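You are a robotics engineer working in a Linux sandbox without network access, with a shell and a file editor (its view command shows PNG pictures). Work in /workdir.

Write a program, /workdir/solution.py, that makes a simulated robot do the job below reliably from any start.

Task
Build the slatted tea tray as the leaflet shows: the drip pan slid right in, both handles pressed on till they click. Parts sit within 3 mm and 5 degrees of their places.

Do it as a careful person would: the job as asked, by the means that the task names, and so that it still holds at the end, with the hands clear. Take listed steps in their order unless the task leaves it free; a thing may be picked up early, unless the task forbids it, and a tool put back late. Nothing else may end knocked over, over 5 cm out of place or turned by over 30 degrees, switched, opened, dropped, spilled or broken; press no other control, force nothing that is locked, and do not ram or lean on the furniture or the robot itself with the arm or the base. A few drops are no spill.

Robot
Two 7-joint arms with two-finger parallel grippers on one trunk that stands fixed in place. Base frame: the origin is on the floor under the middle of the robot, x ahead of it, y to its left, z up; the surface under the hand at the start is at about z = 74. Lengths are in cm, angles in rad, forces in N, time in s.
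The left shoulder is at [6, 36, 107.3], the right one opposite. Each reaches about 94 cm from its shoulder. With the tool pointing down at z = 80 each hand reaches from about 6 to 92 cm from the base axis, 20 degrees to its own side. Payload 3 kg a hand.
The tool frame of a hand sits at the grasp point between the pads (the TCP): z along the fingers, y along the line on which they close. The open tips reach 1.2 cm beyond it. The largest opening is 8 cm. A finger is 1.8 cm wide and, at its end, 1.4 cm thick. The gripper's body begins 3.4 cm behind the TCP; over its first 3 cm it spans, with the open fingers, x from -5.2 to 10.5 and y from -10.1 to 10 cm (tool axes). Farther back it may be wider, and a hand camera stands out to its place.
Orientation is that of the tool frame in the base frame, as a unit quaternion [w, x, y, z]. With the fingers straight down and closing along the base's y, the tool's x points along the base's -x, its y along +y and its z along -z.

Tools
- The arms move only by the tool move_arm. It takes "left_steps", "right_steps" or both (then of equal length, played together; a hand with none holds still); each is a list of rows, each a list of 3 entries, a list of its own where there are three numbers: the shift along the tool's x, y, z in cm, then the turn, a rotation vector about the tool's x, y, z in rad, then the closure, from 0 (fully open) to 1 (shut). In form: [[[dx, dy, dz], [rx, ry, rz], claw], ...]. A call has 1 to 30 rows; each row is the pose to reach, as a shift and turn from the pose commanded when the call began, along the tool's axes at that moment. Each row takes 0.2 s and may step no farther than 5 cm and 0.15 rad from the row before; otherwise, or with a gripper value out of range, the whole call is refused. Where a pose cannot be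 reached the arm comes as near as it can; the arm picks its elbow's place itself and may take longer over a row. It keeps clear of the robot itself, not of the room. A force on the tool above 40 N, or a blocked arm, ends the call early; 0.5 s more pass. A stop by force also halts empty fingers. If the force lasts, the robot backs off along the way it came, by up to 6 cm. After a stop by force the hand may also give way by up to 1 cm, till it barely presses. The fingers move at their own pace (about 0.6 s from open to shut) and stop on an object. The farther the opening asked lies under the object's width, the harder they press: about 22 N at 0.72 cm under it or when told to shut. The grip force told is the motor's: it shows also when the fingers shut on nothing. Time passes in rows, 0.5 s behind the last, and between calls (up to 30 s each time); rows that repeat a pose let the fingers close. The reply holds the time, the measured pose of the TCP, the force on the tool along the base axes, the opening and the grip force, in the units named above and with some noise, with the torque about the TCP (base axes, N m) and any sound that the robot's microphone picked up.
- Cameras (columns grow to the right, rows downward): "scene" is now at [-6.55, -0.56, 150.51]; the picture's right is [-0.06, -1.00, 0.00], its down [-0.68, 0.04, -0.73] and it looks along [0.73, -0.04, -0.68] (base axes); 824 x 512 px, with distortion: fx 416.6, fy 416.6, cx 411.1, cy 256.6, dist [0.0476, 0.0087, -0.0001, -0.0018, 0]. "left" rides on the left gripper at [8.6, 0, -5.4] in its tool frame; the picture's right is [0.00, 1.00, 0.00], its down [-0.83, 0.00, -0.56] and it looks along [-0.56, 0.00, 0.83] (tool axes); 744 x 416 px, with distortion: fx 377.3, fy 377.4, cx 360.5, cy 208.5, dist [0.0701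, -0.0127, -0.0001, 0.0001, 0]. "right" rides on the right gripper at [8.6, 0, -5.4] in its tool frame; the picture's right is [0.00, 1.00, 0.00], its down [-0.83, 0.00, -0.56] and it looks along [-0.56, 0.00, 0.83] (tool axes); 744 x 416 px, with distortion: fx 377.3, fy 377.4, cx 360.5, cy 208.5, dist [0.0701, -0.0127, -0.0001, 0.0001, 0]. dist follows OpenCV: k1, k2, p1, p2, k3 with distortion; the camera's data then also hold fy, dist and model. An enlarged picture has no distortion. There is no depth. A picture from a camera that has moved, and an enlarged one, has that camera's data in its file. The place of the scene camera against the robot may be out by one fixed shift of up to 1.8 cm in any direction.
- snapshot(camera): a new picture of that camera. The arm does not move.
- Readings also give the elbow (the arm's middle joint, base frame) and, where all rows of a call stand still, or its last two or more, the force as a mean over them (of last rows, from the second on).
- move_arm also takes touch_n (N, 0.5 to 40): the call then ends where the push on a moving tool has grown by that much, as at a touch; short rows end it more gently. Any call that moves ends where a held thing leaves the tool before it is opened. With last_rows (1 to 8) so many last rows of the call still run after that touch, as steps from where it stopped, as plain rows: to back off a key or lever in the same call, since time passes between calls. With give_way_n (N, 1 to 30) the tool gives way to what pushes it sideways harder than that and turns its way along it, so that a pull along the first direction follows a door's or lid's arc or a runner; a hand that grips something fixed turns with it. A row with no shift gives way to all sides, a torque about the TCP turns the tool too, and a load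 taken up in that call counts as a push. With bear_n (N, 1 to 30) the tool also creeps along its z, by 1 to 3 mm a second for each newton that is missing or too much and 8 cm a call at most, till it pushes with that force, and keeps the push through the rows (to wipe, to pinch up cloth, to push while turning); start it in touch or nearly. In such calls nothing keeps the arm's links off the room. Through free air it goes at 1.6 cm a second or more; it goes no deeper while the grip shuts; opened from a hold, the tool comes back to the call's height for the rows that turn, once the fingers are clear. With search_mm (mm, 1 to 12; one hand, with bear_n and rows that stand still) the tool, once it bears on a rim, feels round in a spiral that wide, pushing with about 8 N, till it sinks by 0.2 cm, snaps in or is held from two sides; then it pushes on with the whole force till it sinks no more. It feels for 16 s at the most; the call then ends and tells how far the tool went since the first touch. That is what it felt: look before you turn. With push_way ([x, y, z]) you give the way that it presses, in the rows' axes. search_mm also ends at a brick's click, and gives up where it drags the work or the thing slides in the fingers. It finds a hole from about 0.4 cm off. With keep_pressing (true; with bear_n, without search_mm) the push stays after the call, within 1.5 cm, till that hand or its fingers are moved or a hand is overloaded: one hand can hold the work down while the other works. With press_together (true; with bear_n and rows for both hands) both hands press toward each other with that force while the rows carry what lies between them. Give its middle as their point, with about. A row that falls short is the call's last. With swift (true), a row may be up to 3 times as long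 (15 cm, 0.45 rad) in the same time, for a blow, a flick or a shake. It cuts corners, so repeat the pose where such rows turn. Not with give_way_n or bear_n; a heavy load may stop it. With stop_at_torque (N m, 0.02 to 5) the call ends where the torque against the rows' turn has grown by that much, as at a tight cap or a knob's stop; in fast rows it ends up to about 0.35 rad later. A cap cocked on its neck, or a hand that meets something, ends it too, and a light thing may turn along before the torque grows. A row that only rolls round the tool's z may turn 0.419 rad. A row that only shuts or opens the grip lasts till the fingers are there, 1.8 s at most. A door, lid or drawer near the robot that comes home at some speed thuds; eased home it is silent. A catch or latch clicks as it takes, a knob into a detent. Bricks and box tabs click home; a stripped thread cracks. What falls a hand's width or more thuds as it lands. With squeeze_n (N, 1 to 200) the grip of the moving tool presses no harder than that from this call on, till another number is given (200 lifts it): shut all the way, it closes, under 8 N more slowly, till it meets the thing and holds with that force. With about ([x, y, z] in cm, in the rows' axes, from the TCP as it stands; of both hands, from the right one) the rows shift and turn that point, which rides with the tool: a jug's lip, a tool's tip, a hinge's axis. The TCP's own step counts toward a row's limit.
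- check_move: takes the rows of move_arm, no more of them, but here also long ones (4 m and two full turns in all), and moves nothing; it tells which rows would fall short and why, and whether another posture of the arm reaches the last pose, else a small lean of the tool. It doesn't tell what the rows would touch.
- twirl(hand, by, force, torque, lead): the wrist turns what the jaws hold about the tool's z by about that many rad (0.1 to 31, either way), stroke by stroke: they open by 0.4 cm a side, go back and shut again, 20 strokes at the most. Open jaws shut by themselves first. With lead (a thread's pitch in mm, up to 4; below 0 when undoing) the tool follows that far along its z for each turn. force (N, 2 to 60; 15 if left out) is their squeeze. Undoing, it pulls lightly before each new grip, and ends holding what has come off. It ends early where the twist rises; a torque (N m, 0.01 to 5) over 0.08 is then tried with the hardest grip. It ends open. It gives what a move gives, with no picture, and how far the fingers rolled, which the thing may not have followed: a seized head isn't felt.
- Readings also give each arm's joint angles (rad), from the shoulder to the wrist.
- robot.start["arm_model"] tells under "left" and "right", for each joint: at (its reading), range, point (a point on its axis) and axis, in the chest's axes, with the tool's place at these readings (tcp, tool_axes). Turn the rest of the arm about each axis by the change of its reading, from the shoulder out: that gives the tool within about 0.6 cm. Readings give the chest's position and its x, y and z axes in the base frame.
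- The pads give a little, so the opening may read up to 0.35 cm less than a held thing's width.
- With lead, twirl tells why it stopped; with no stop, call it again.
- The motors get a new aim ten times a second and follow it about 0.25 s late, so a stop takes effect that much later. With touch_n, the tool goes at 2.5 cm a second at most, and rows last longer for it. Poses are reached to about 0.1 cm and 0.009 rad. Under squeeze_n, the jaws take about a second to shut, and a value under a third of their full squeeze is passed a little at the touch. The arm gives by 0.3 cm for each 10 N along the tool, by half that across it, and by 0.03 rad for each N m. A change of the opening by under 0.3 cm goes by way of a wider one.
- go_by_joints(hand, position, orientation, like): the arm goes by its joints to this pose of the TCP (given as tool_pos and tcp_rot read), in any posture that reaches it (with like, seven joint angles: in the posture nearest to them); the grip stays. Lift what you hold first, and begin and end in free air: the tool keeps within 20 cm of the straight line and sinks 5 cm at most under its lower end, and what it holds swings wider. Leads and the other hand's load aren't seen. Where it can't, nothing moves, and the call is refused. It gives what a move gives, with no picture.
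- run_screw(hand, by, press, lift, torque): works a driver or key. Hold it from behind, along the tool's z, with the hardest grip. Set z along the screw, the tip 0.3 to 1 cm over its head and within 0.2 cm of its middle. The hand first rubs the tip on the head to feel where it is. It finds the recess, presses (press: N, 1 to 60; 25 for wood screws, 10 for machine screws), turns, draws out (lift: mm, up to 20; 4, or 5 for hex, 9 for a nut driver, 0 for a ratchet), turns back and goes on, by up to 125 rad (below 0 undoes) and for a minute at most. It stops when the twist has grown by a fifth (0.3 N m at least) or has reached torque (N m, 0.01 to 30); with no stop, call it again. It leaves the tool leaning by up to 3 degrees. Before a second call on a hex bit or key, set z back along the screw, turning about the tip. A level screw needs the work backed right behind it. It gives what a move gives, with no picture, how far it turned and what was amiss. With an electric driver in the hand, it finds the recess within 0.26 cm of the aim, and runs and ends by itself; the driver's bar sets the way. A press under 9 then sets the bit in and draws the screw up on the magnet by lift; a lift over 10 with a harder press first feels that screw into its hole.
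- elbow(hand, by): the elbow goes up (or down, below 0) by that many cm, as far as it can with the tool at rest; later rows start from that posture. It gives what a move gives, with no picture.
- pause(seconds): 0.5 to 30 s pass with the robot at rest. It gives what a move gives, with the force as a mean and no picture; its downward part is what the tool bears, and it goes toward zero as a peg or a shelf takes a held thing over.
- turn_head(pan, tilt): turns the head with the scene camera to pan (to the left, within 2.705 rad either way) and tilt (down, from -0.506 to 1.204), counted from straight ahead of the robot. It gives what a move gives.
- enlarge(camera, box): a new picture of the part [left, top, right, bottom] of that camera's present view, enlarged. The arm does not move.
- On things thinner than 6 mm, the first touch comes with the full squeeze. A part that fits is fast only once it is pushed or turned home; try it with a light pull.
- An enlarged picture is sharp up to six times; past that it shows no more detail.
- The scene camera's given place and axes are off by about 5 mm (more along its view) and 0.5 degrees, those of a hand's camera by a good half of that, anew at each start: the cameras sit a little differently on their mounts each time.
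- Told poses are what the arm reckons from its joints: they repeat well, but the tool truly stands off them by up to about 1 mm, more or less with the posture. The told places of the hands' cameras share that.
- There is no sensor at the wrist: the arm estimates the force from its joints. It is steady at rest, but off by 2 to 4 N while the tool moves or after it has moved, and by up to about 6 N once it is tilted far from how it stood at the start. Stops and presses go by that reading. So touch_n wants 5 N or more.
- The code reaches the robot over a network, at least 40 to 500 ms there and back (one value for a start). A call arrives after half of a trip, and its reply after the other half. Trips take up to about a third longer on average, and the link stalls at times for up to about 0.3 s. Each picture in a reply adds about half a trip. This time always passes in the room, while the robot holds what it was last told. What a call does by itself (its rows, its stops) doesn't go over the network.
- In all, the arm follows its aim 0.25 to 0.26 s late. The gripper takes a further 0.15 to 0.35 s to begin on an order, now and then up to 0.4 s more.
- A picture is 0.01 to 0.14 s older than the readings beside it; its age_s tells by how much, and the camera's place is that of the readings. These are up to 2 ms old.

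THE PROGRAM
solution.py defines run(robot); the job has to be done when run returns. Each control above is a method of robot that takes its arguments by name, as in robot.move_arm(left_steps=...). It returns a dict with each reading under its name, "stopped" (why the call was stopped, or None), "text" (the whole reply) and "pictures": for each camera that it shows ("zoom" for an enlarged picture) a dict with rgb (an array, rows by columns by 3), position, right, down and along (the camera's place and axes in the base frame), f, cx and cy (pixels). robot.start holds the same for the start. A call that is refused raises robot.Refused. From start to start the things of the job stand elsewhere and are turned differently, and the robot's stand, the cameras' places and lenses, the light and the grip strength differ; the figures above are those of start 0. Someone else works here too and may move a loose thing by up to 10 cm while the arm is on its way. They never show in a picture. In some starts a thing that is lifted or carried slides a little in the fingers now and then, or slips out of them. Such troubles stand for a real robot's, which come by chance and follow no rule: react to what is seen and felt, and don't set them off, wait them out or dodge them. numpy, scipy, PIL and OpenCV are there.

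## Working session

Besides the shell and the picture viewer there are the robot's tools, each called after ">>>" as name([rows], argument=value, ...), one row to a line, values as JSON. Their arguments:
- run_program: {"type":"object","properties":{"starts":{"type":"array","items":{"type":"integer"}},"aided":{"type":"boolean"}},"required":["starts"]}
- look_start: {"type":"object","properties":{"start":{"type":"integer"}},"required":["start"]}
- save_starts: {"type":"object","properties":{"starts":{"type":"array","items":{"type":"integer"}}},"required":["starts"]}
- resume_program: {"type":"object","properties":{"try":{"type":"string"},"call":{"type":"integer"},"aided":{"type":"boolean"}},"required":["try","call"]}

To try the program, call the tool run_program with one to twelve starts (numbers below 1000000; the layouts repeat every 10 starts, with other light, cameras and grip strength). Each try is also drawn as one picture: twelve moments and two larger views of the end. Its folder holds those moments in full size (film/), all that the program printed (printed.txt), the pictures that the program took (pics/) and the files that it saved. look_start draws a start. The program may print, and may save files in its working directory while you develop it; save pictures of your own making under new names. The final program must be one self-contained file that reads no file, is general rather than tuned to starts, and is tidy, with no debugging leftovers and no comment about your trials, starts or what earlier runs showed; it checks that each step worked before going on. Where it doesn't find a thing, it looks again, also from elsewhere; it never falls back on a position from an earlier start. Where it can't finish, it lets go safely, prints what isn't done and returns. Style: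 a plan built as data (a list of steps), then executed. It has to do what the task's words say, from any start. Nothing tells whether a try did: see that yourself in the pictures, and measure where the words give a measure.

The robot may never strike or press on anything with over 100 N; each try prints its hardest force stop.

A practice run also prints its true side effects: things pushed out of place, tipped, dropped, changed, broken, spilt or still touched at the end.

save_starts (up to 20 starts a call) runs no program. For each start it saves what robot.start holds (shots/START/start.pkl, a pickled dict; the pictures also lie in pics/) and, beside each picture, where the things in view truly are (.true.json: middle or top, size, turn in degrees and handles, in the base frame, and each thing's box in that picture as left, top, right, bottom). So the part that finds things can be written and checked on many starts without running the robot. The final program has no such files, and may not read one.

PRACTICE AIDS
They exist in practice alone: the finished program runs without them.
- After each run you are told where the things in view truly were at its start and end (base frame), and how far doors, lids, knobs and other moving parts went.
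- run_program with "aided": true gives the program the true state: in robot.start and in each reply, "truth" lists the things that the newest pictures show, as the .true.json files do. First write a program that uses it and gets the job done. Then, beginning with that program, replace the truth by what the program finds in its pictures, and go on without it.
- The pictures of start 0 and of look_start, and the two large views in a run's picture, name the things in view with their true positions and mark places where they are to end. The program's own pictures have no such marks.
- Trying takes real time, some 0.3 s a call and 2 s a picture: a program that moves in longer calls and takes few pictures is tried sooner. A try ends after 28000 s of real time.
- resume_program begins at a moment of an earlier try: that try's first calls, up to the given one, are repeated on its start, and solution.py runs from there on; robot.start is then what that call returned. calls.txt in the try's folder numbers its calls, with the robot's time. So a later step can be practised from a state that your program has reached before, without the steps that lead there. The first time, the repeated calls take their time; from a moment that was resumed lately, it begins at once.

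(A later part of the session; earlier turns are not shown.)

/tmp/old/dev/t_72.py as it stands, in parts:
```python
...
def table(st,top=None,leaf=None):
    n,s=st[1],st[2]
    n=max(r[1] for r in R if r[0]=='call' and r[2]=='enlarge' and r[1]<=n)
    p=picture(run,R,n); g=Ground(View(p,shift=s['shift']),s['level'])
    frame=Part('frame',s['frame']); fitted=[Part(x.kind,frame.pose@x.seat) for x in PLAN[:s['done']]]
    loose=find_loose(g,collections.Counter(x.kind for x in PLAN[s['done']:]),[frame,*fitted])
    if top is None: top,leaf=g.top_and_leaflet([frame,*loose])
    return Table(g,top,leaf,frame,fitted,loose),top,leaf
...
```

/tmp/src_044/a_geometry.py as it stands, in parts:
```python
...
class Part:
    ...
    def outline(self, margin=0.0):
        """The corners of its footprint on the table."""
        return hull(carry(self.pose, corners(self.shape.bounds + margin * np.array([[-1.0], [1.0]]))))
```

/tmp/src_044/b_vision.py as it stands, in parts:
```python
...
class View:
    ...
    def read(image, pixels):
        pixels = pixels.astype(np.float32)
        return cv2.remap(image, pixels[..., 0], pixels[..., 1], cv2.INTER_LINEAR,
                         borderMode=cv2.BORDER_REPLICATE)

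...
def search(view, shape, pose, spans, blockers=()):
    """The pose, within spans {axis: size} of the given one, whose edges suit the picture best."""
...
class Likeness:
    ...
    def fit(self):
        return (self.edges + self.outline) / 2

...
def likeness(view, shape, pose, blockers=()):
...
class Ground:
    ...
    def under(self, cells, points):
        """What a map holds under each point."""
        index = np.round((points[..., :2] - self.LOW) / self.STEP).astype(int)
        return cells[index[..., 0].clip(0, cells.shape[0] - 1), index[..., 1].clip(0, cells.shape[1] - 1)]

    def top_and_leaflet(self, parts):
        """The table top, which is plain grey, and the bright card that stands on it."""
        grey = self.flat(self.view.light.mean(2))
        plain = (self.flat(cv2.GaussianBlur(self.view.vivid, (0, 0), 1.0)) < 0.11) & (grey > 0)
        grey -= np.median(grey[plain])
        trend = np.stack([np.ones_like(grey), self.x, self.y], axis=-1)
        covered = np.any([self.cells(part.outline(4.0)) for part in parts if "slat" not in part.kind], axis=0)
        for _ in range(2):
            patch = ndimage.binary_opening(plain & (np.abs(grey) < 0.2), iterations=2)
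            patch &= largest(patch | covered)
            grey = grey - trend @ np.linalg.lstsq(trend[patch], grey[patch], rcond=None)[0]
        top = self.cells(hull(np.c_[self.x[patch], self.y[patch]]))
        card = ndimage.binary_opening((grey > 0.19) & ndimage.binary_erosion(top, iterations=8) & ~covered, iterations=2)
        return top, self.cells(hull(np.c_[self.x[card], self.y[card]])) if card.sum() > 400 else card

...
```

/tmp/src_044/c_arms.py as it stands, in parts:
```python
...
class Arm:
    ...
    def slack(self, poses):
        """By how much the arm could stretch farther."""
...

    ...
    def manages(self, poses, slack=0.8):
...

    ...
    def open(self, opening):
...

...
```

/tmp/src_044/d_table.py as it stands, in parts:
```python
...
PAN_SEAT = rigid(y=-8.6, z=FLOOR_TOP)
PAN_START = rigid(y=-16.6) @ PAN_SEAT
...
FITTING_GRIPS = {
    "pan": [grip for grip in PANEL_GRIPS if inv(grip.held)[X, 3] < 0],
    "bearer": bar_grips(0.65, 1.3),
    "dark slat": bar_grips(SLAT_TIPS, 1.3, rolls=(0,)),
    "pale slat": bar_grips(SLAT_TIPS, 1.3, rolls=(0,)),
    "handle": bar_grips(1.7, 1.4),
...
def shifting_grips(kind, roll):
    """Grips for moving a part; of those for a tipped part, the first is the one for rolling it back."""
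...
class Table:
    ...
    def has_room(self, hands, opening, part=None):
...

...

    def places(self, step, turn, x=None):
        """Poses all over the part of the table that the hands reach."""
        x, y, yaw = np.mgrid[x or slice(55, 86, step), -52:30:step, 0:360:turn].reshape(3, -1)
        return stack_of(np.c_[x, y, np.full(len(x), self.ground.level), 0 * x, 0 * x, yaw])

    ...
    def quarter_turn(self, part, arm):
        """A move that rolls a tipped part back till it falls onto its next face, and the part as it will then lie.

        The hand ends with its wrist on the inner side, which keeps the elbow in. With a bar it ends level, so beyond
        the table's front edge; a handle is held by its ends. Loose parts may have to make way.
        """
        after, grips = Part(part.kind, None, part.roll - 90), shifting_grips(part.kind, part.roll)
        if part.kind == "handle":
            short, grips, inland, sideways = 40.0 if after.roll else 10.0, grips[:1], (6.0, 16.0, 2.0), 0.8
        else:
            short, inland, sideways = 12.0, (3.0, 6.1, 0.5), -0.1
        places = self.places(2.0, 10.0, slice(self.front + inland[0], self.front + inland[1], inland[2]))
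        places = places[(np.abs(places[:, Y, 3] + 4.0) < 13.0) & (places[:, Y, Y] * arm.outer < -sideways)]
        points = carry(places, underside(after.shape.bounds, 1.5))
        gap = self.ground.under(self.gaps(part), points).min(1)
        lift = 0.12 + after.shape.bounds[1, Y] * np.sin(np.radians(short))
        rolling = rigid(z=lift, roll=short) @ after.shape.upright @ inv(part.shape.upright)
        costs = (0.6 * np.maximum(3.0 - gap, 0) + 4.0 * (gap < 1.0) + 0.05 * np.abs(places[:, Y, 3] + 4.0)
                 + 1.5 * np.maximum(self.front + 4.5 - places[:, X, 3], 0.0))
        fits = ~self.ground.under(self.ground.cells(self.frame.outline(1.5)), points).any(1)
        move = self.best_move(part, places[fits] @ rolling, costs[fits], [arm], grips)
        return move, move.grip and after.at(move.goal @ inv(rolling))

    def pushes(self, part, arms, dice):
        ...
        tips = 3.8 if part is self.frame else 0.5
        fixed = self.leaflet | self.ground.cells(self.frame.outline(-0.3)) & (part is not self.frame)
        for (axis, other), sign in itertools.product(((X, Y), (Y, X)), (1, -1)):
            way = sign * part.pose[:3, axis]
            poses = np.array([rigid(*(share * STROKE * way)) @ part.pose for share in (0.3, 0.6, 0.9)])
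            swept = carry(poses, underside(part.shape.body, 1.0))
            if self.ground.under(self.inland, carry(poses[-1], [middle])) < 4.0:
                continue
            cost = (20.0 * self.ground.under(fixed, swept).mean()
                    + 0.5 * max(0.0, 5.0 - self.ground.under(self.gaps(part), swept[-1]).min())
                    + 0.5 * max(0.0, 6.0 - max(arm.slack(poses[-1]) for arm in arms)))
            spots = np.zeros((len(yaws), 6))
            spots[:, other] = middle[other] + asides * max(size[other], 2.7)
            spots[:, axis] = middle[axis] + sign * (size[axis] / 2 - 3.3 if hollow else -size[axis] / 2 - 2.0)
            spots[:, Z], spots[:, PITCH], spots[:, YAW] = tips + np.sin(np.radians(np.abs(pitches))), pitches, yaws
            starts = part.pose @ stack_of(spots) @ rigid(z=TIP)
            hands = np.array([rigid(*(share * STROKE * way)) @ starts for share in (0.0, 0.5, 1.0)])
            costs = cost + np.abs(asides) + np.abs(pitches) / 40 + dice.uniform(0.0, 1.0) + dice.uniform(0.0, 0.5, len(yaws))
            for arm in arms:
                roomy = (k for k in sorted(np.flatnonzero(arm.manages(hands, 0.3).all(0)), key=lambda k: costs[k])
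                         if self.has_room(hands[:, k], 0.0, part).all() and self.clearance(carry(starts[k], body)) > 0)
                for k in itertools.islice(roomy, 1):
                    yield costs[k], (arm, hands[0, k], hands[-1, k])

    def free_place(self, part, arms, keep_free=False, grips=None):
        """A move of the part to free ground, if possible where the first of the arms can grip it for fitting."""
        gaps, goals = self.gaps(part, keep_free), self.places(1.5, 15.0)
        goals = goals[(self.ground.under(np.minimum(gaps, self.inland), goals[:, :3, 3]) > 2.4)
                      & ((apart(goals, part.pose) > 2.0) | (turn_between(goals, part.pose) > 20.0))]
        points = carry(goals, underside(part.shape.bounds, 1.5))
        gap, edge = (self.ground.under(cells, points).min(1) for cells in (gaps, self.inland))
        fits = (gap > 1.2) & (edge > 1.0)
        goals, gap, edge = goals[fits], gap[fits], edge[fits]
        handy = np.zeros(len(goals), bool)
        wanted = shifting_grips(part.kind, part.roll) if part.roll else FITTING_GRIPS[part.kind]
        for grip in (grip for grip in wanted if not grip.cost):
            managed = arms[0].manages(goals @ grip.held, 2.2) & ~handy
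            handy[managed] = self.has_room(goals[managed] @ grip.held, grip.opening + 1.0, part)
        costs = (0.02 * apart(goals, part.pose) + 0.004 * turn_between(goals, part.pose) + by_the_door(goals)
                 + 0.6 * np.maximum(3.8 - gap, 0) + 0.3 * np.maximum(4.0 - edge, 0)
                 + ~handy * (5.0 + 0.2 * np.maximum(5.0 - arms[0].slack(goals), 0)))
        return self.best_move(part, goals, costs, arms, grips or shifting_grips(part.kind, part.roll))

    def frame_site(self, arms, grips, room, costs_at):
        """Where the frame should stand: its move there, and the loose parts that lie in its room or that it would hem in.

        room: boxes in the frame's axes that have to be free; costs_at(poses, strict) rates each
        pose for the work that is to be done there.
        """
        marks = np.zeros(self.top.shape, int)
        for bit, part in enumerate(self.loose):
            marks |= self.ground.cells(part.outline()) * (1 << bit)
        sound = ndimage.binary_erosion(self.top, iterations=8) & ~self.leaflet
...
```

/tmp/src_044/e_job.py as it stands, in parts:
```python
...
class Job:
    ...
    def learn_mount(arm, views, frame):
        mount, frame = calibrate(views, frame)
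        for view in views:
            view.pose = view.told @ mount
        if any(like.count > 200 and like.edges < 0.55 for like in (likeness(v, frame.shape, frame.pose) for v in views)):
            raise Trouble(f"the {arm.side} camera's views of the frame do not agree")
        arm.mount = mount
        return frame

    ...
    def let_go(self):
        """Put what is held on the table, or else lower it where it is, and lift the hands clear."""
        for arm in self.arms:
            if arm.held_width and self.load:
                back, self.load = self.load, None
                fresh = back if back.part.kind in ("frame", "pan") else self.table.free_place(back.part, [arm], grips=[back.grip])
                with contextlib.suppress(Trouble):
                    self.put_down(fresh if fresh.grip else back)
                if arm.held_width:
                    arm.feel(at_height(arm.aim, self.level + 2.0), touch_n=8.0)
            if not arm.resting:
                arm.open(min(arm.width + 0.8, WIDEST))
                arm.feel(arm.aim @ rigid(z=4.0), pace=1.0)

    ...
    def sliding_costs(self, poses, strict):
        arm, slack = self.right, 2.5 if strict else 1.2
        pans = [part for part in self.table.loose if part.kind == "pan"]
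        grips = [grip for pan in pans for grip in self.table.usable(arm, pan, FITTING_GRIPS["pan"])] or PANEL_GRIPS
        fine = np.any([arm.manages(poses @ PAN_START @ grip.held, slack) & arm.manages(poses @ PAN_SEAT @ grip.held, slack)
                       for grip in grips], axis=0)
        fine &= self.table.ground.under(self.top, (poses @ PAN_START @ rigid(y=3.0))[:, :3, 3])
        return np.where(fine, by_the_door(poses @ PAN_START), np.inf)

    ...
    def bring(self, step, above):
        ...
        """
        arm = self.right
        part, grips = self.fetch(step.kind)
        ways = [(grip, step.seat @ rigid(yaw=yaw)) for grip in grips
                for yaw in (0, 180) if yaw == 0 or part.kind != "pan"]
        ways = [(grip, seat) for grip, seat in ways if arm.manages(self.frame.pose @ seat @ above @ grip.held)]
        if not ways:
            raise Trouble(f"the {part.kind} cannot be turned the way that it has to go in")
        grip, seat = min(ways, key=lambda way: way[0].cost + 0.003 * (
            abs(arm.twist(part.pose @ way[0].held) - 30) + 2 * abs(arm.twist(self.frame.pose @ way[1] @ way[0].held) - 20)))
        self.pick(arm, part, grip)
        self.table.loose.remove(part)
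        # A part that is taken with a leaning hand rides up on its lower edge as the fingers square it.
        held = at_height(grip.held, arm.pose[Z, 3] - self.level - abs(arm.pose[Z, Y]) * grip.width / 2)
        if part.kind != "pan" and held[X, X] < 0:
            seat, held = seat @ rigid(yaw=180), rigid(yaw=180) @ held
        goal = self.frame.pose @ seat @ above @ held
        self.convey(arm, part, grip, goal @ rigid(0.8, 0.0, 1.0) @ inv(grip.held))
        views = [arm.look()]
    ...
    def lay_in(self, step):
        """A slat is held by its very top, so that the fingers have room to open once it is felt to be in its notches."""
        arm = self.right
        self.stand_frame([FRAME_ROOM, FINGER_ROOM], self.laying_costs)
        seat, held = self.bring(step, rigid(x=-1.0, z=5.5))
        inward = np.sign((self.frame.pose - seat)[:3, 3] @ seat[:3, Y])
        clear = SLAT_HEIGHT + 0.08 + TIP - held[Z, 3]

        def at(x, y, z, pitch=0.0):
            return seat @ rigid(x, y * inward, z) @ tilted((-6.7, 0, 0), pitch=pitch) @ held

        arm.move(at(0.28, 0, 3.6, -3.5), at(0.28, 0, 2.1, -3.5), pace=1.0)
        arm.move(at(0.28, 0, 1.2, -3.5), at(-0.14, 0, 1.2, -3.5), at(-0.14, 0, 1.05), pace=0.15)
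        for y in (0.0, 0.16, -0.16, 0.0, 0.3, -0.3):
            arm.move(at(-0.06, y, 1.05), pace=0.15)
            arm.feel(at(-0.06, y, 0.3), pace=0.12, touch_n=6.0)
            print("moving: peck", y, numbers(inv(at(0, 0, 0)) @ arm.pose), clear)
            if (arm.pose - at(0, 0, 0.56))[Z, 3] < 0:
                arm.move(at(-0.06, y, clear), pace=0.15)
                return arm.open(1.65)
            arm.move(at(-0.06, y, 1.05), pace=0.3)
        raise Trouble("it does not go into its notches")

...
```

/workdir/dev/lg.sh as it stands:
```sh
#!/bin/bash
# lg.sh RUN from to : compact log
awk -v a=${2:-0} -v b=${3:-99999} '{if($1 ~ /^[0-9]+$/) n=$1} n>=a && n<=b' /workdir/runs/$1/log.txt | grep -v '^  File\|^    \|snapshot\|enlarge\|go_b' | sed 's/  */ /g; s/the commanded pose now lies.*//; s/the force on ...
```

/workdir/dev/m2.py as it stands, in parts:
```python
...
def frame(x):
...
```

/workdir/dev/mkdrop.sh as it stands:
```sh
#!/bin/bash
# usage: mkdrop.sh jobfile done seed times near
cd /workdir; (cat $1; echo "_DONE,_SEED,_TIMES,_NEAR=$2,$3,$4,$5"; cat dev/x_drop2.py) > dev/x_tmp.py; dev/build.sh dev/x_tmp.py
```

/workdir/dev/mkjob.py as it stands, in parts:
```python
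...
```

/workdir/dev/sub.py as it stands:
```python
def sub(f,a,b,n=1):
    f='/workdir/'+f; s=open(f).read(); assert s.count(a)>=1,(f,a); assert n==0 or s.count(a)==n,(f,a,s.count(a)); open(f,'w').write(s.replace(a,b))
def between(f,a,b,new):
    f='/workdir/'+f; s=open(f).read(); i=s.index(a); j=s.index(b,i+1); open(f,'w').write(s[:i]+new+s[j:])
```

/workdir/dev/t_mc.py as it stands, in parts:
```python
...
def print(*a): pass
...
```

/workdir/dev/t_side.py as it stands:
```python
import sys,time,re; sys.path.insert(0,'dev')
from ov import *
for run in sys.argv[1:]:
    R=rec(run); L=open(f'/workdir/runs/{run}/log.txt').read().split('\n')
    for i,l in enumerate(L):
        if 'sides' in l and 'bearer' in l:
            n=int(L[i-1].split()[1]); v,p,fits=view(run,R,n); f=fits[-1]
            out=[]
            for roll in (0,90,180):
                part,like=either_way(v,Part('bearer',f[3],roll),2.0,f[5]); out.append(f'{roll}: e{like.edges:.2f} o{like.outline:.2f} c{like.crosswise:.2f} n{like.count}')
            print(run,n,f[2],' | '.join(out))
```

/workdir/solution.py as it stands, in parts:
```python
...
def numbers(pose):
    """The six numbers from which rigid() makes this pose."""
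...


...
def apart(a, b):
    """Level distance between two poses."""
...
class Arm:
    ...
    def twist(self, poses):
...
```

```bash
cd /workdir && cat > /tmp/e4.py <<'EOF'
import sys; sys.path.insert(0,'/workdir/dev')
from sub import *
f='src/d_table.py'
sub(f,'''        handy = np.zeros(len(goals), bool)
        wanted = shifting_grips(part.kind, part.roll) if part.roll else FITTING_GRIPS[part.kind]
        for grip in (grip for grip in wanted if not grip.cost):
            managed = arms[0].manages(goals @ grip.held, 2.2) & ~handy
            handy[managed] = self.has_room(goals[managed] @ grip.held, grip.opening + 1.0, part)
''','')
sub(f,'''                 + ~handy * (5.0 + 0.2 * np.maximum(5.0 - arms[0].slack(goals), 0)))
''','''                 + ~self.handy(arms[0], part, part.roll, goals) * (5.0 + 0.2 * np.maximum(5.0 - arms[0].slack(goals), 0)))
''')
sub(f,'''    def places(self, step, turn, x=None):''','''    def handy(self, arm, part, roll, goals):
        """At which of the goals the arm could grip the part for what comes next, if it lay there with that roll."""
        handy = np.zeros(len(goals), bool)
        for grip in shifting_grips(part.kind, roll) if roll else FITTING_GRIPS[part.kind]:
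            if not grip.cost:
                managed = arm.manages(goals @ grip.held, 2.2) & ~handy
                handy[managed] = self.has_room(goals[managed] @ grip.held, grip.opening + 1.0, part)
        return handy

    def places(self, step, turn, x=None):''')
sub(f,'''                 + 1.5 * np.maximum(self.front + 4.5 - places[:, X, 3], 0.0))
''','''                 + 1.5 * np.maximum(self.front + 4.5 - places[:, X, 3], 0.0)
                 + 2.0 * ~self.handy(arm, part, after.roll, places))
''')
sub(f,'''            cost = (20.0 * self.ground.under(fixed, swept).mean()
''','''            topples = part.kind == "handle" and not part.roll and axis == Y
            cost = (20.0 * self.ground.under(fixed, swept).mean() + 3.0 * topples
''')
EOF
python3 /tmp/e4.py; python3 dev/mkjob.py 044_start90 352 > dev/job90.py; dev/lg.sh 044_start90 344 353 150; dev/lg.sh 044_start90 362 368 150; dev/mkdrop.sh dev/job90.py 10 0 0 0; head -3 dev/job90.py | cut -c1-100
```

```text
344 r move 1 [ 66.95 -36.96 77.06 -0.07 -0.09 75.21] w 1.33 F [1.7, 0.8, 0.1] t 659.1 
345 r move 17 [ 69.91 -22.24 83.43 -0.06 0.15 49.9 ] w 0.0 F [1.3, 2.2, -0.4] t 662.0 stopped in row 12 (right hand): the held thing left the tool; th
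## 345 left handle: the part slipped out of the fingers
346 r move 1 [ 69.93 -22.47 83.44 -0.01 0.26 50.05] w 0.8 F [-0.3, 1.0, 0.7] t 663.2 
347 r move 4 [ 69.92 -22.4 87.4 -0.01 0.26 50.16] w 0.8 F [1.1, 1.6, 0.4] t 664.6 
348 r move 7 [ 65.01 -25.13 96.01 0.11 0.11 0. ] w 0.8 F [0.0, 0.7, 0.1] t 666.8 
 survey real 1158 cpu 73 frame [ 77.36 -19.43 -60.02] handle[63,4,1] handle90[60,-33,-166]
352 r move 9 [62.55 3.61 84.63 -0. -0.11 0.8 ] w 2.58 F [0.7, -0.5, -0.2] t 677.0 
 fit 353 handle [ 62.41 3.6 74.16 0. 0. -179.56] [0.85 0.89 0.64] 201
 sides {'handle': 1.75, 90: 0.81, 180: 1.29}
362 r move 1 {'bear_n': 20.0, 'search_mm': 4.0} [ 72.47 -11.01 81.5 0.13 -0.39 30.13] w 1.37 F [-1.1, 2.2, 2.0] t 693.2 stopped in row 1 (right hand):
363 r move 1 [ 72.46 -11.01 81.49 0.13 -0.39 30.13] w 2.55 F [-1.0, 0.5, -0.3] t 694.5 
364 r move 2 [ 72.51 -11.03 85.39 0.13 -0.39 30.13] w 2.55 F [-0.8, 0.6, -1.0] t 695.5 
365 r move 4 [ 72.64 -18.49 93.17 0.2 -0.16 24.6 ] w 7.98 F [2.7, 0.3, 0.7] t 696.9 
 fit 366 frame [ 77.46 -19.42 74.16 0. 0. -60. ] [0.94 0.88 0.81] 496
 fit 366 handle [ 72.62 -10.85 79.23 -0. 0.88 30.03] [0.72 0.95 0.88] 232
## 366 moving: left handle [ 0.09 -0.01 -0.13 -0. 0.88 0.02] 0.72
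## 366 moving the handle with the right hand
367 r move 7 [ 59.38 -32.22 83.37 -0.2 0.26 14.25] w 2.13 F [1.3, -0.5, -0.9] t 700.9 
 fit 368 handle [ 59.07 -32.35 74.16 0. 0. -166.2 ] [0.66 0.81 0.66] 201
 sides {90: 0.91, 'handle': 1.47, 180: 1.56}
## 368 right handle: the handle lies on another face than it seemed to
2009 solution.py

def _job(robot,done=9):
    job=Job(robot,PLAN); job.level=74.16; job.scene_shift=(0.20899008971811678, -0.829539972959092, 
```

```bash
cd /workdir && python3 - <<'EOF'
import glob,re,ast
rows=[]
for f in sorted(glob.glob('runs/0[3-4]*/log.txt')):
    L=open(f).read().split('\n')
    for i,l in enumerate(L):
        if 'sides' in l and ('handle' in l or 'bearer' in l):
            d=ast.literal_eval(l.split('sides')[1].strip()); k='handle' if 'handle' in l else 'bearer'
            if 180 not in d: continue
            nxt=[x for x in L[i+1:i+6] if x.startswith('##')]
            w=[re.search(r' w ([\d.]+)',x) for x in L[i+1:i+5]]; 
            rows.append((k,round(d[k]-d[180],2),d[k],d[90],d[180],f.split('/')[1],L[i-1].split()[1],w[2].group(1) if w[2] else '-',nxt[0][:70] if nxt else ''))
for k in('handle','bearer'):
    r=sorted(x for x in rows if x[0]==k and max(x[2],x[4])>x[3]); print(k,len(r))
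    for x in r[:22]: print(*x)
EOF
```

```text
handle 64
handle -0.85 0.62 1.04 1.47 044_start90 408 7.49 
handle -0.65 0.68 1.07 1.33 040_start3 59 7.49 
handle -0.12 1.52 1.17 1.64 040_start3 27 0.0 ## 30 right handle: the fingers shut to 0.00 cm on what should be 1.4 
handle -0.1 1.46 0.7 1.56 044_start90 376 0.0 ## 379 right handle: the fingers shut to 0.00 cm on what should be 1.4
handle -0.09 1.47 0.91 1.56 044_start90 368 2.93 ## 368 right handle: the handle lies on another face than it seemed to
handle -0.05 0.16 0.16 0.21 031_start3 452 3.43 ## 452 right handle: the handle is no longer where it was
handle 0.26 1.44 0.96 1.18 044_start88 426 1.3 
handle 0.26 1.72 1.11 1.46 044_start87 435 1.32 
handle 0.26 1.75 1.13 1.49 041_start73 302 1.32 
handle 0.3 1.62 0.92 1.32 044_start90 524 1.33 
handle 0.33 1.71 1.08 1.38 044_start82 391 1.33 
handle 0.36 1.83 1.17 1.47 041_start71 344 1.31 
handle 0.37 1.59 0.89 1.22 041_start79 343 1.33 
handle 0.37 1.8 1.04 1.43 031_start3 41 1.36 ## 45 DROP handle [ 10.   0.  13. -90.]
handle 0.37 1.8 1.05 1.43 032_start3 41 1.33 ## 45 DROP handle [ 10.   0.  14. -90.]
handle 0.38 1.84 1.07 1.46 041_start78 382 1.3 
handle 0.39 1.83 1.17 1.44 044_start90 511 1.37 
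handle 0.39 1.85 1.04 1.46 044_start87 450 1.3 
handle 0.4 1.62 0.88 1.22 037_start3 74 1.33 
handle 0.41 1.63 1.01 1.22 041_start79 328 1.33 
handle 0.42 1.61 0.98 1.19 041_start80 444 1.31 
handle 0.42 1.67 0.94 1.25 044_start90 52 1.33 
bearer 58
bearer -0.25 1.5 0.81 1.75 041_start77 39 3.4 ## 39 drip pan: the bearer lies on another face than it seemed to
bearer -0.23 1.51 0.91 1.74 041_start78 110 3.36 ## 110 back bearer: the bearer lies on another face than it seemed to
bearer -0.07 1.49 0.87 1.56 041_start78 118 1.23 
bearer -0.07 1.56 0.82 1.63 044_start89 85 1.23 
bearer -0.07 1.7 0.9 1.77 041_start74 88 1.26 
bearer -0.07 1.71 0.92 1.78 041_start78 100 - ## 102 back bearer: the right hand did not get there (stopped in row 4
bearer -0.06 1.61 0.78 1.67 041_start79 104 1.26 
bearer -0.06 1.7 0.9 1.76 044_start87 39 1.22 
bearer -0.06 1.71 0.86 1.77 041_start80 155 1.22 
bearer -0.06 1.73 0.93 1.79 041_start78 200 1.23 
bearer -0.05 1.63 0.85 1.68 041_start76 105 1.26 ## 109 front bearer: the part slipped out of the fingers
bearer -0.05 1.65 0.84 1.7 044_start86 105 1.24 
bearer -0.05 1.66 0.78 1.71 044_start90 126 1.25 
bearer -0.05 1.81 0.96 1.86 044_start87 101 1.22 
bearer -0.05 1.86 0.97 1.91 044_start87 117 1.22 
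bearer -0.04 1.45 0.82 1.49 041_start75 131 1.23 
bearer -0.04 1.65 0.79 1.69 044_start85 161 1.23 
bearer -0.03 1.82 1.04 1.85 044_start83 116 1.23 
bearer -0.02 1.62 0.84 1.64 041_start76 117 1.26 
bearer -0.01 1.79 0.99 1.8 044_start81 104 1.25 
bearer 0.0 1.73 1.0 1.73 041_start76 89 1.22 
bearer 0.0 1.94 1.01 1.94 041_start75 51 1.23 
```

```bash
cd /workdir && cat > /tmp/e5.py <<'EOF'
import sys; sys.path.insert(0,'/workdir/dev')
from sub import *
between('src/b_vision.py','''    if part.kind == "bearer" and any(like.crosswise''','''def guess_frame''','''    # Upright and on its back, a part has much the same outline. A bearer is upright only if notches show on top.
    if part.kind == "bearer" and any(like.crosswise > 0.72 for seen, like in fits if not seen.roll):
        fits = [(seen, like) for seen, like in fits if seen.roll != 180]
    return max(fits, key=lambda fit: fit[1].fit + 0.03 * (fit[0].roll == part.roll) + 0.05 * (fit[0].roll == 180))


''')
EOF
python3 /tmp/e5.py; dev/mkdrop.sh dev/job90.py 10 0 0 0; python3 dev/t_side.py $(cd runs; ls -d 044_*) | awk '{print $1,$2,$3,$4,$5,$6,$7,$8,$9,$10,$11,$12,$13,$14,$15,$16,$17,$18,$19,$20}' | sort -t c -k2 | head -14
```

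```text
2010 solution.py
044_start82 138 ('bearer', 90) 0: e0.31 o0.38 c0.28 n511 | 90: e0.94 o0.96 c0.94 n405 | 180: e0.33 o0.30 c0.18
044_start82 150 ('bearer', 90) 0: e0.40 o0.17 c0.31 n429 | 90: e0.72 o0.40 c0.74 n463 | 180: e0.36 o0.18 c0.39
044_start82 130 ('bearer', 90) 0: e0.55 o0.48 c0.42 n478 | 90: e0.80 o0.49 c0.77 n447 | 180: e0.74 o0.44 c0.82
044_start85 51 bearer 0: e0.89 o0.96 c0.82 n409 | 90: e0.44 o0.50 c0.55 n391 | 180: e0.87 o0.97 c0.93 n296
044_start84 39 bearer 0: e0.91 o0.76 c0.87 n406 | 90: e0.45 o0.44 c0.58 n386 | 180: e0.90 o0.74 c0.95 n296
044_start89 127 bearer 0: e0.91 o0.98 c0.87 n406 | 90: e0.46 o0.49 c0.58 n388 | 180: e0.88 o0.97 c0.92 n293
044_start84 100 bearer 0: e0.91 o0.86 c0.88 n406 | 90: e0.46 o0.47 c0.61 n388 | 180: e0.90 o0.83 c0.97 n296
044_start82 102 bearer 0: e0.88 o0.73 c0.90 n405 | 90: e0.51 o0.45 c0.61 n354 | 180: e0.75 o0.74 c0.70 n287
044_start87 117 bearer 0: e0.95 o0.91 c0.90 n431 | 90: e0.49 o0.46 c0.61 n406 | 180: e0.99 o0.91 c1.00 n300
044_start88 116 bearer 0: e0.87 o0.81 c0.91 n453 | 90: e0.51 o0.44 c0.56 n392 | 180: e0.82 o0.82 c0.77 n323
044_start88 100 bearer 0: e0.95 o0.74 c0.92 n409 | 90: e0.52 o0.41 c0.62 n387 | 180: e0.92 o0.72 c0.97 n291
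044_start85 161 bearer 0: e0.95 o0.71 c0.92 n430 | 90: e0.44 o0.36 c0.52 n411 | 180: e0.91 o0.76 c0.70 n288
044_start87 101 bearer 0: e0.95 o0.86 c0.92 n430 | 90: e0.48 o0.48 c0.62 n407 | 180: e0.98 o0.88 c1.00 n301
044_start84 116 bearer 0: e0.90 o0.89 c0.92 n454 | 90: e0.50 o0.47 c0.59 n388 | 180: e0.86 o0.89 c0.82 n326
```

>>> resume_program(try="044_start90", call=365)

```text
start 90: the program ran to its end; ended at 854 s after 82 calls; force stops 0; side effects: none; picture: runs/045_start90/film.png
truly, at the start (base frame, cm): tea tray frame middle [81.6, -9.5, 77.1], turned -89.0 degrees; drip pan middle [80.8, -42.9, 75.3], turned 93.0 degrees; notched bearer middle [61.2, -31.4, 74.9], turned -93.0 degrees; notched bearer middle [77.8, -28.1, 74.9], turned 168.0 degrees; dark slat middle [82.3, 5.6, 74.8], turned -85.0 degrees; pale slat middle [67.1, 8.2, 74.8], turned 90.0 degrees; dark slat middle [82.8, 14.5, 74.8], turned 97.0 degrees; pale slat middle [69.9, 21.9, 74.8], turned 172.0 degrees; dark slat middle [82.7, 19.4, 74.8], turned 79.0 degrees; pale slat middle [61.2, 24.6, 74.8], turned 37.0 degrees; tray handle middle [58.1, -1.9, 75.5], turned 17.0 degrees; tray handle middle [66.4, -7.7, 75.5], turned -48.0 degrees; needle case middle [58.0, 45.5, 72.9], turned -85.0 degrees; wax tin middle [66.0, 46.5, 73.0], turned -90.0 degrees; reel middle [75.0, 47.0, 73.2], turned -90.0 degrees
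truly, at the end (base frame, cm): tea tray frame middle [77.4, -19.5, 77.1], turned -60.0 degrees; drip pan middle [75.4, -20.6, 75.8], turned -60.0 degrees; notched bearer middle [81.1, -17.4, 77.5], turned -60.0 degrees; notched bearer middle [73.8, -21.6, 77.5], turned -60.0 degrees; dark slat middle [79.5, -23.1, 78.5], turned -60.0 degrees; pale slat middle [75.3, -15.9, 78.5], turned 120.0 degrees; dark slat middle [73.9, -13.4, 78.5], turned 120.0 degrees; pale slat middle [80.9, -25.6, 78.5], turned 120.0 degrees; dark slat middle [76.7, -18.3, 78.5], turned 120.0 degrees; pale slat middle [78.1, -20.7, 78.5], turned -60.0 degrees; tray handle middle [72.5, -11.0, 80.8], turned 120.0 degrees; tray handle middle [82.4, -28.0, 80.8], turned -60.0 degrees
truly, parts that move: kit box inner wall turns from 90 (shut) to 0 (open) degrees: -0 at the start, -0 to -0 on the way, -0 at the end
13 right handle: the handle lies on another face than it seemed to
30 rolling the handle back
45 rolling the handle back
82 The tray is built.
```

```bash
cd /workdir && cat > /tmp/e6.py <<'EOF'
import sys,re; sys.path.insert(0,'/workdir/dev')
from sub import *
between('src/b_vision.py','''    # Upright and on its back, a part has''','''def guess_frame''','''    # Upright and on its back, a part has much the same outline: a bearer is upright if notches show on top,
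    # and a handle's round legs, which give weak edges, must not tell against it when they point up.
    notched = part.kind == "bearer" and any(like.crosswise > 0.72 for seen, like in fits if not seen.roll)
    on_back = 0.05 if part.kind == "handle" else -1.0 * notched
    return max(fits, key=lambda fit: fit[1].fit + 0.03 * (fit[0].roll == part.roll) + on_back * (fit[0].roll == 180))


''')
f='/workdir/src/e_job.py'; s=open(f).read(); s,n=re.subn(r' *print\("moving:.*\n','',s); print(n); open(f,'w').write(s)
open('/workdir/dev/tail.py','a').write('''_of=Job.offset
def _of2(s,v,st):
    r=_of(s,v,st); print('moving:',st.name,r[0].round(2),round(float(r[1].edges),2)); return r
Job.offset=_of2
_fs=find_stray
def find_stray(*a):
    r=_fs(*a); print('moving: stray',r[0] and (r[0].roll,numbers(r[0].pose)),r[1]); return r
_fh2=fit_held
def fit_held(*a):
    r=_fh2(*a); print('moving: held',*r); return r
''')
EOF
python3 /tmp/e6.py; dev/build.sh final; grep -n "print(" solution.py; awk 'length>120{print FILENAME": "FNR": "length}' src/*.py; python3 -m pyflakes solution.py 2>&1 | head; dev/build.sh
```

```text
5
1916 solution.py
1432:        print(f"moving the {move.part.kind} with the {move.arm.side} hand")
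1444:        print(f"rolling the {move.part.kind} back")
1479:        print(f"pushing the {parts[0].kind} with the {arm.side} hand")
1824:        print(f"taking up the stray {stray.kind}")
1886:                print(f"{step.name}: {trouble}")
1896:        print("Not done: " + ", ".join(step.name for step in self.pending) if self.pending else "The tray is built.")
src/b_vision.py: 321: 121
src/d_table.py: 227: 125
src/d_table.py: 245: 122
src/d_table.py: 249: 122
src/e_job.py: 111: 121
src/e_job.py: 253: 130
src/e_job.py: 323: 123
src/e_job.py: 352: 124
src/e_job.py: 454: 121
python3.13: No module named pyflakes
1989 solution.py
```

```bash
cd /workdir && cat > /tmp/e7.py <<'EOF'
import sys,re; sys.path.insert(0,'/workdir/dev')
from sub import *
sub('src/b_vision.py','''        card = ndimage.binary_opening((grey > 0.19) & ndimage.binary_erosion(top, iterations=8) & ~covered, iterations=2)
''','''        bright = (grey > 0.19) & ndimage.binary_erosion(top, iterations=8) & ~covered
        card = ndimage.binary_opening(bright, iterations=2)
''')
f='src/d_table.py'
sub(f,'''            costs = cost + np.abs(asides) + np.abs(pitches) / 40 + dice.uniform(0.0, 1.0) + dice.uniform(0.0, 0.5, len(yaws))
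''','''            luck = dice.uniform(0.0, 1.0) + dice.uniform(0.0, 0.5, len(yaws))
            costs = cost + np.abs(asides) + np.abs(pitches) / 40 + luck
''')
sub(f,'''        costs = (0.02 * apart(goals, part.pose) + 0.004''','''        awkward = ~self.handy(arms[0], part, part.roll, goals)
        costs = (0.02 * apart(goals, part.pose) + 0.004''')
sub(f,'''+ ~self.handy(arms[0], part, part.roll, goals) * (5.0''','''+ awkward * (5.0''')
sub(f,'''its move there, and the loose parts that lie in its room or that it would hem in.''','''its move there, and the loose parts that it would meet or hem in.''')
f='src/e_job.py'
sub(f,'''        if any(like.count > 200 and like.edges < 0.55 for like in (likeness(v, frame.shape, frame.pose) for v in views)):
''','''        likes = [likeness(view, frame.shape, frame.pose) for view in views]
        if any(like.count > 200 and like.edges < 0.55 for like in likes):
''')
sub(f,'''                fresh = back if back.part.kind in ("frame", "pan") else self.table.free_place(back.part, [arm], grips=[back.grip])
''','''                bulky = back.part.kind in ("frame", "pan")
                fresh = back if bulky else self.table.free_place(back.part, [arm], grips=[back.grip])
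''')
sub(f,'''        fine = np.any([arm.manages(poses @ PAN_START @ grip.held, slack) & arm.manages(poses @ PAN_SEAT @ grip.held, slack)
                       for grip in grips], axis=0)
''','''        ends = np.array([poses @ PAN_START, poses @ PAN_SEAT])
        fine = np.any([arm.manages(ends @ grip.held, slack).all(0) for grip in grips], axis=0)
''')
sub(f,'''        grip, seat = min(ways, key=lambda way: way[0].cost + 0.003 * (
            abs(arm.twist(part.pose @ way[0].held) - 30) + 2 * abs(arm.twist(self.frame.pose @ way[1] @ way[0].held) - 20)))
''','''
        def effort(grip, seat):
            taking, fitting = (arm.twist(pose @ grip.held) for pose in (part.pose, self.frame.pose @ seat))
            return grip.cost + 0.003 * abs(taking - 30) + 0.006 * abs(fitting - 20)

        grip, seat = min(ways, key=lambda way: effort(*way))
''')
sub(f,'''"""A slat is held by its very top, so that the fingers have room to open once it is felt to be in its notches."""''','''"""A slat is held by its very top, so that the fingers can open once it is felt to be in its notches."""''')
EOF
python3 /tmp/e7.py; dev/build.sh final; awk 'length>120{print FILENAME": "FNR": "length}' src/*.py; python3 - <<'EOF'
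import ast,re,collections
s=open('/workdir/solution.py').read(); t=ast.parse(s)
names=collections.Counter(re.findall(r'[A-Za-z_]\w*',s))
defs=[n.name for n in ast.walk(t) if isinstance(n,(ast.FunctionDef,ast.ClassDef))]+[n.id for n in ast.walk(t) if isinstance(n,ast.Name) and isinstance(n.ctx,ast.Store)]+[n.attr for n in ast.walk(t) if isinstance(n,ast.Attribute) and isinstance(n.ctx,ast.Store)]+[a.arg for n in ast.walk(t) if isinstance(n,ast.FunctionDef) for a in n.args.args]
print('once:',sorted({d for d in defs if names[d]==1}))
for fn in ast.walk(t):
    if isinstance(fn,ast.FunctionDef):
        loads={n.id for n in ast.walk(fn) if isinstance(n,ast.Name) and isinstance(n.ctx,ast.Load)}
        un={n.id for n in ast.walk(fn) if isinstance(n,ast.Name) and isinstance(n.ctx,ast.Store)}|{a.arg for a in fn.args.args}
        un-=loads|{'_','self'}
        if un: print(fn.name,un)
EOF
OMP_NUM_THREADS=1 python3 dev/t_mc.py 200 204 0.05 > /tmp/mc0.txt 2>&1; python3 dev/mcs.py /tmp/mc0.txt; dev/build.sh
```

```text
1925 solution.py
once: ['__len__']
200 OK 16 10 R:frame[82,-10,-89]>[78,-28,-100]
201 OK 12 8 R:frame[80,-7,-102]>[80,-7,0] R:frame[80,-7,0]>[78,-25,-80]
202 OK 16 8 R:frame[81,-9,-111]>[80,-8,0] R:frame[80,-8,0]>[76,-24,-90] PUSHdark
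203 OK 15 6 R:frame[81,-14,-81]>[82,-12,0] R:frame[82,-12,0]>[78,-25,-70]
1998 solution.py
```

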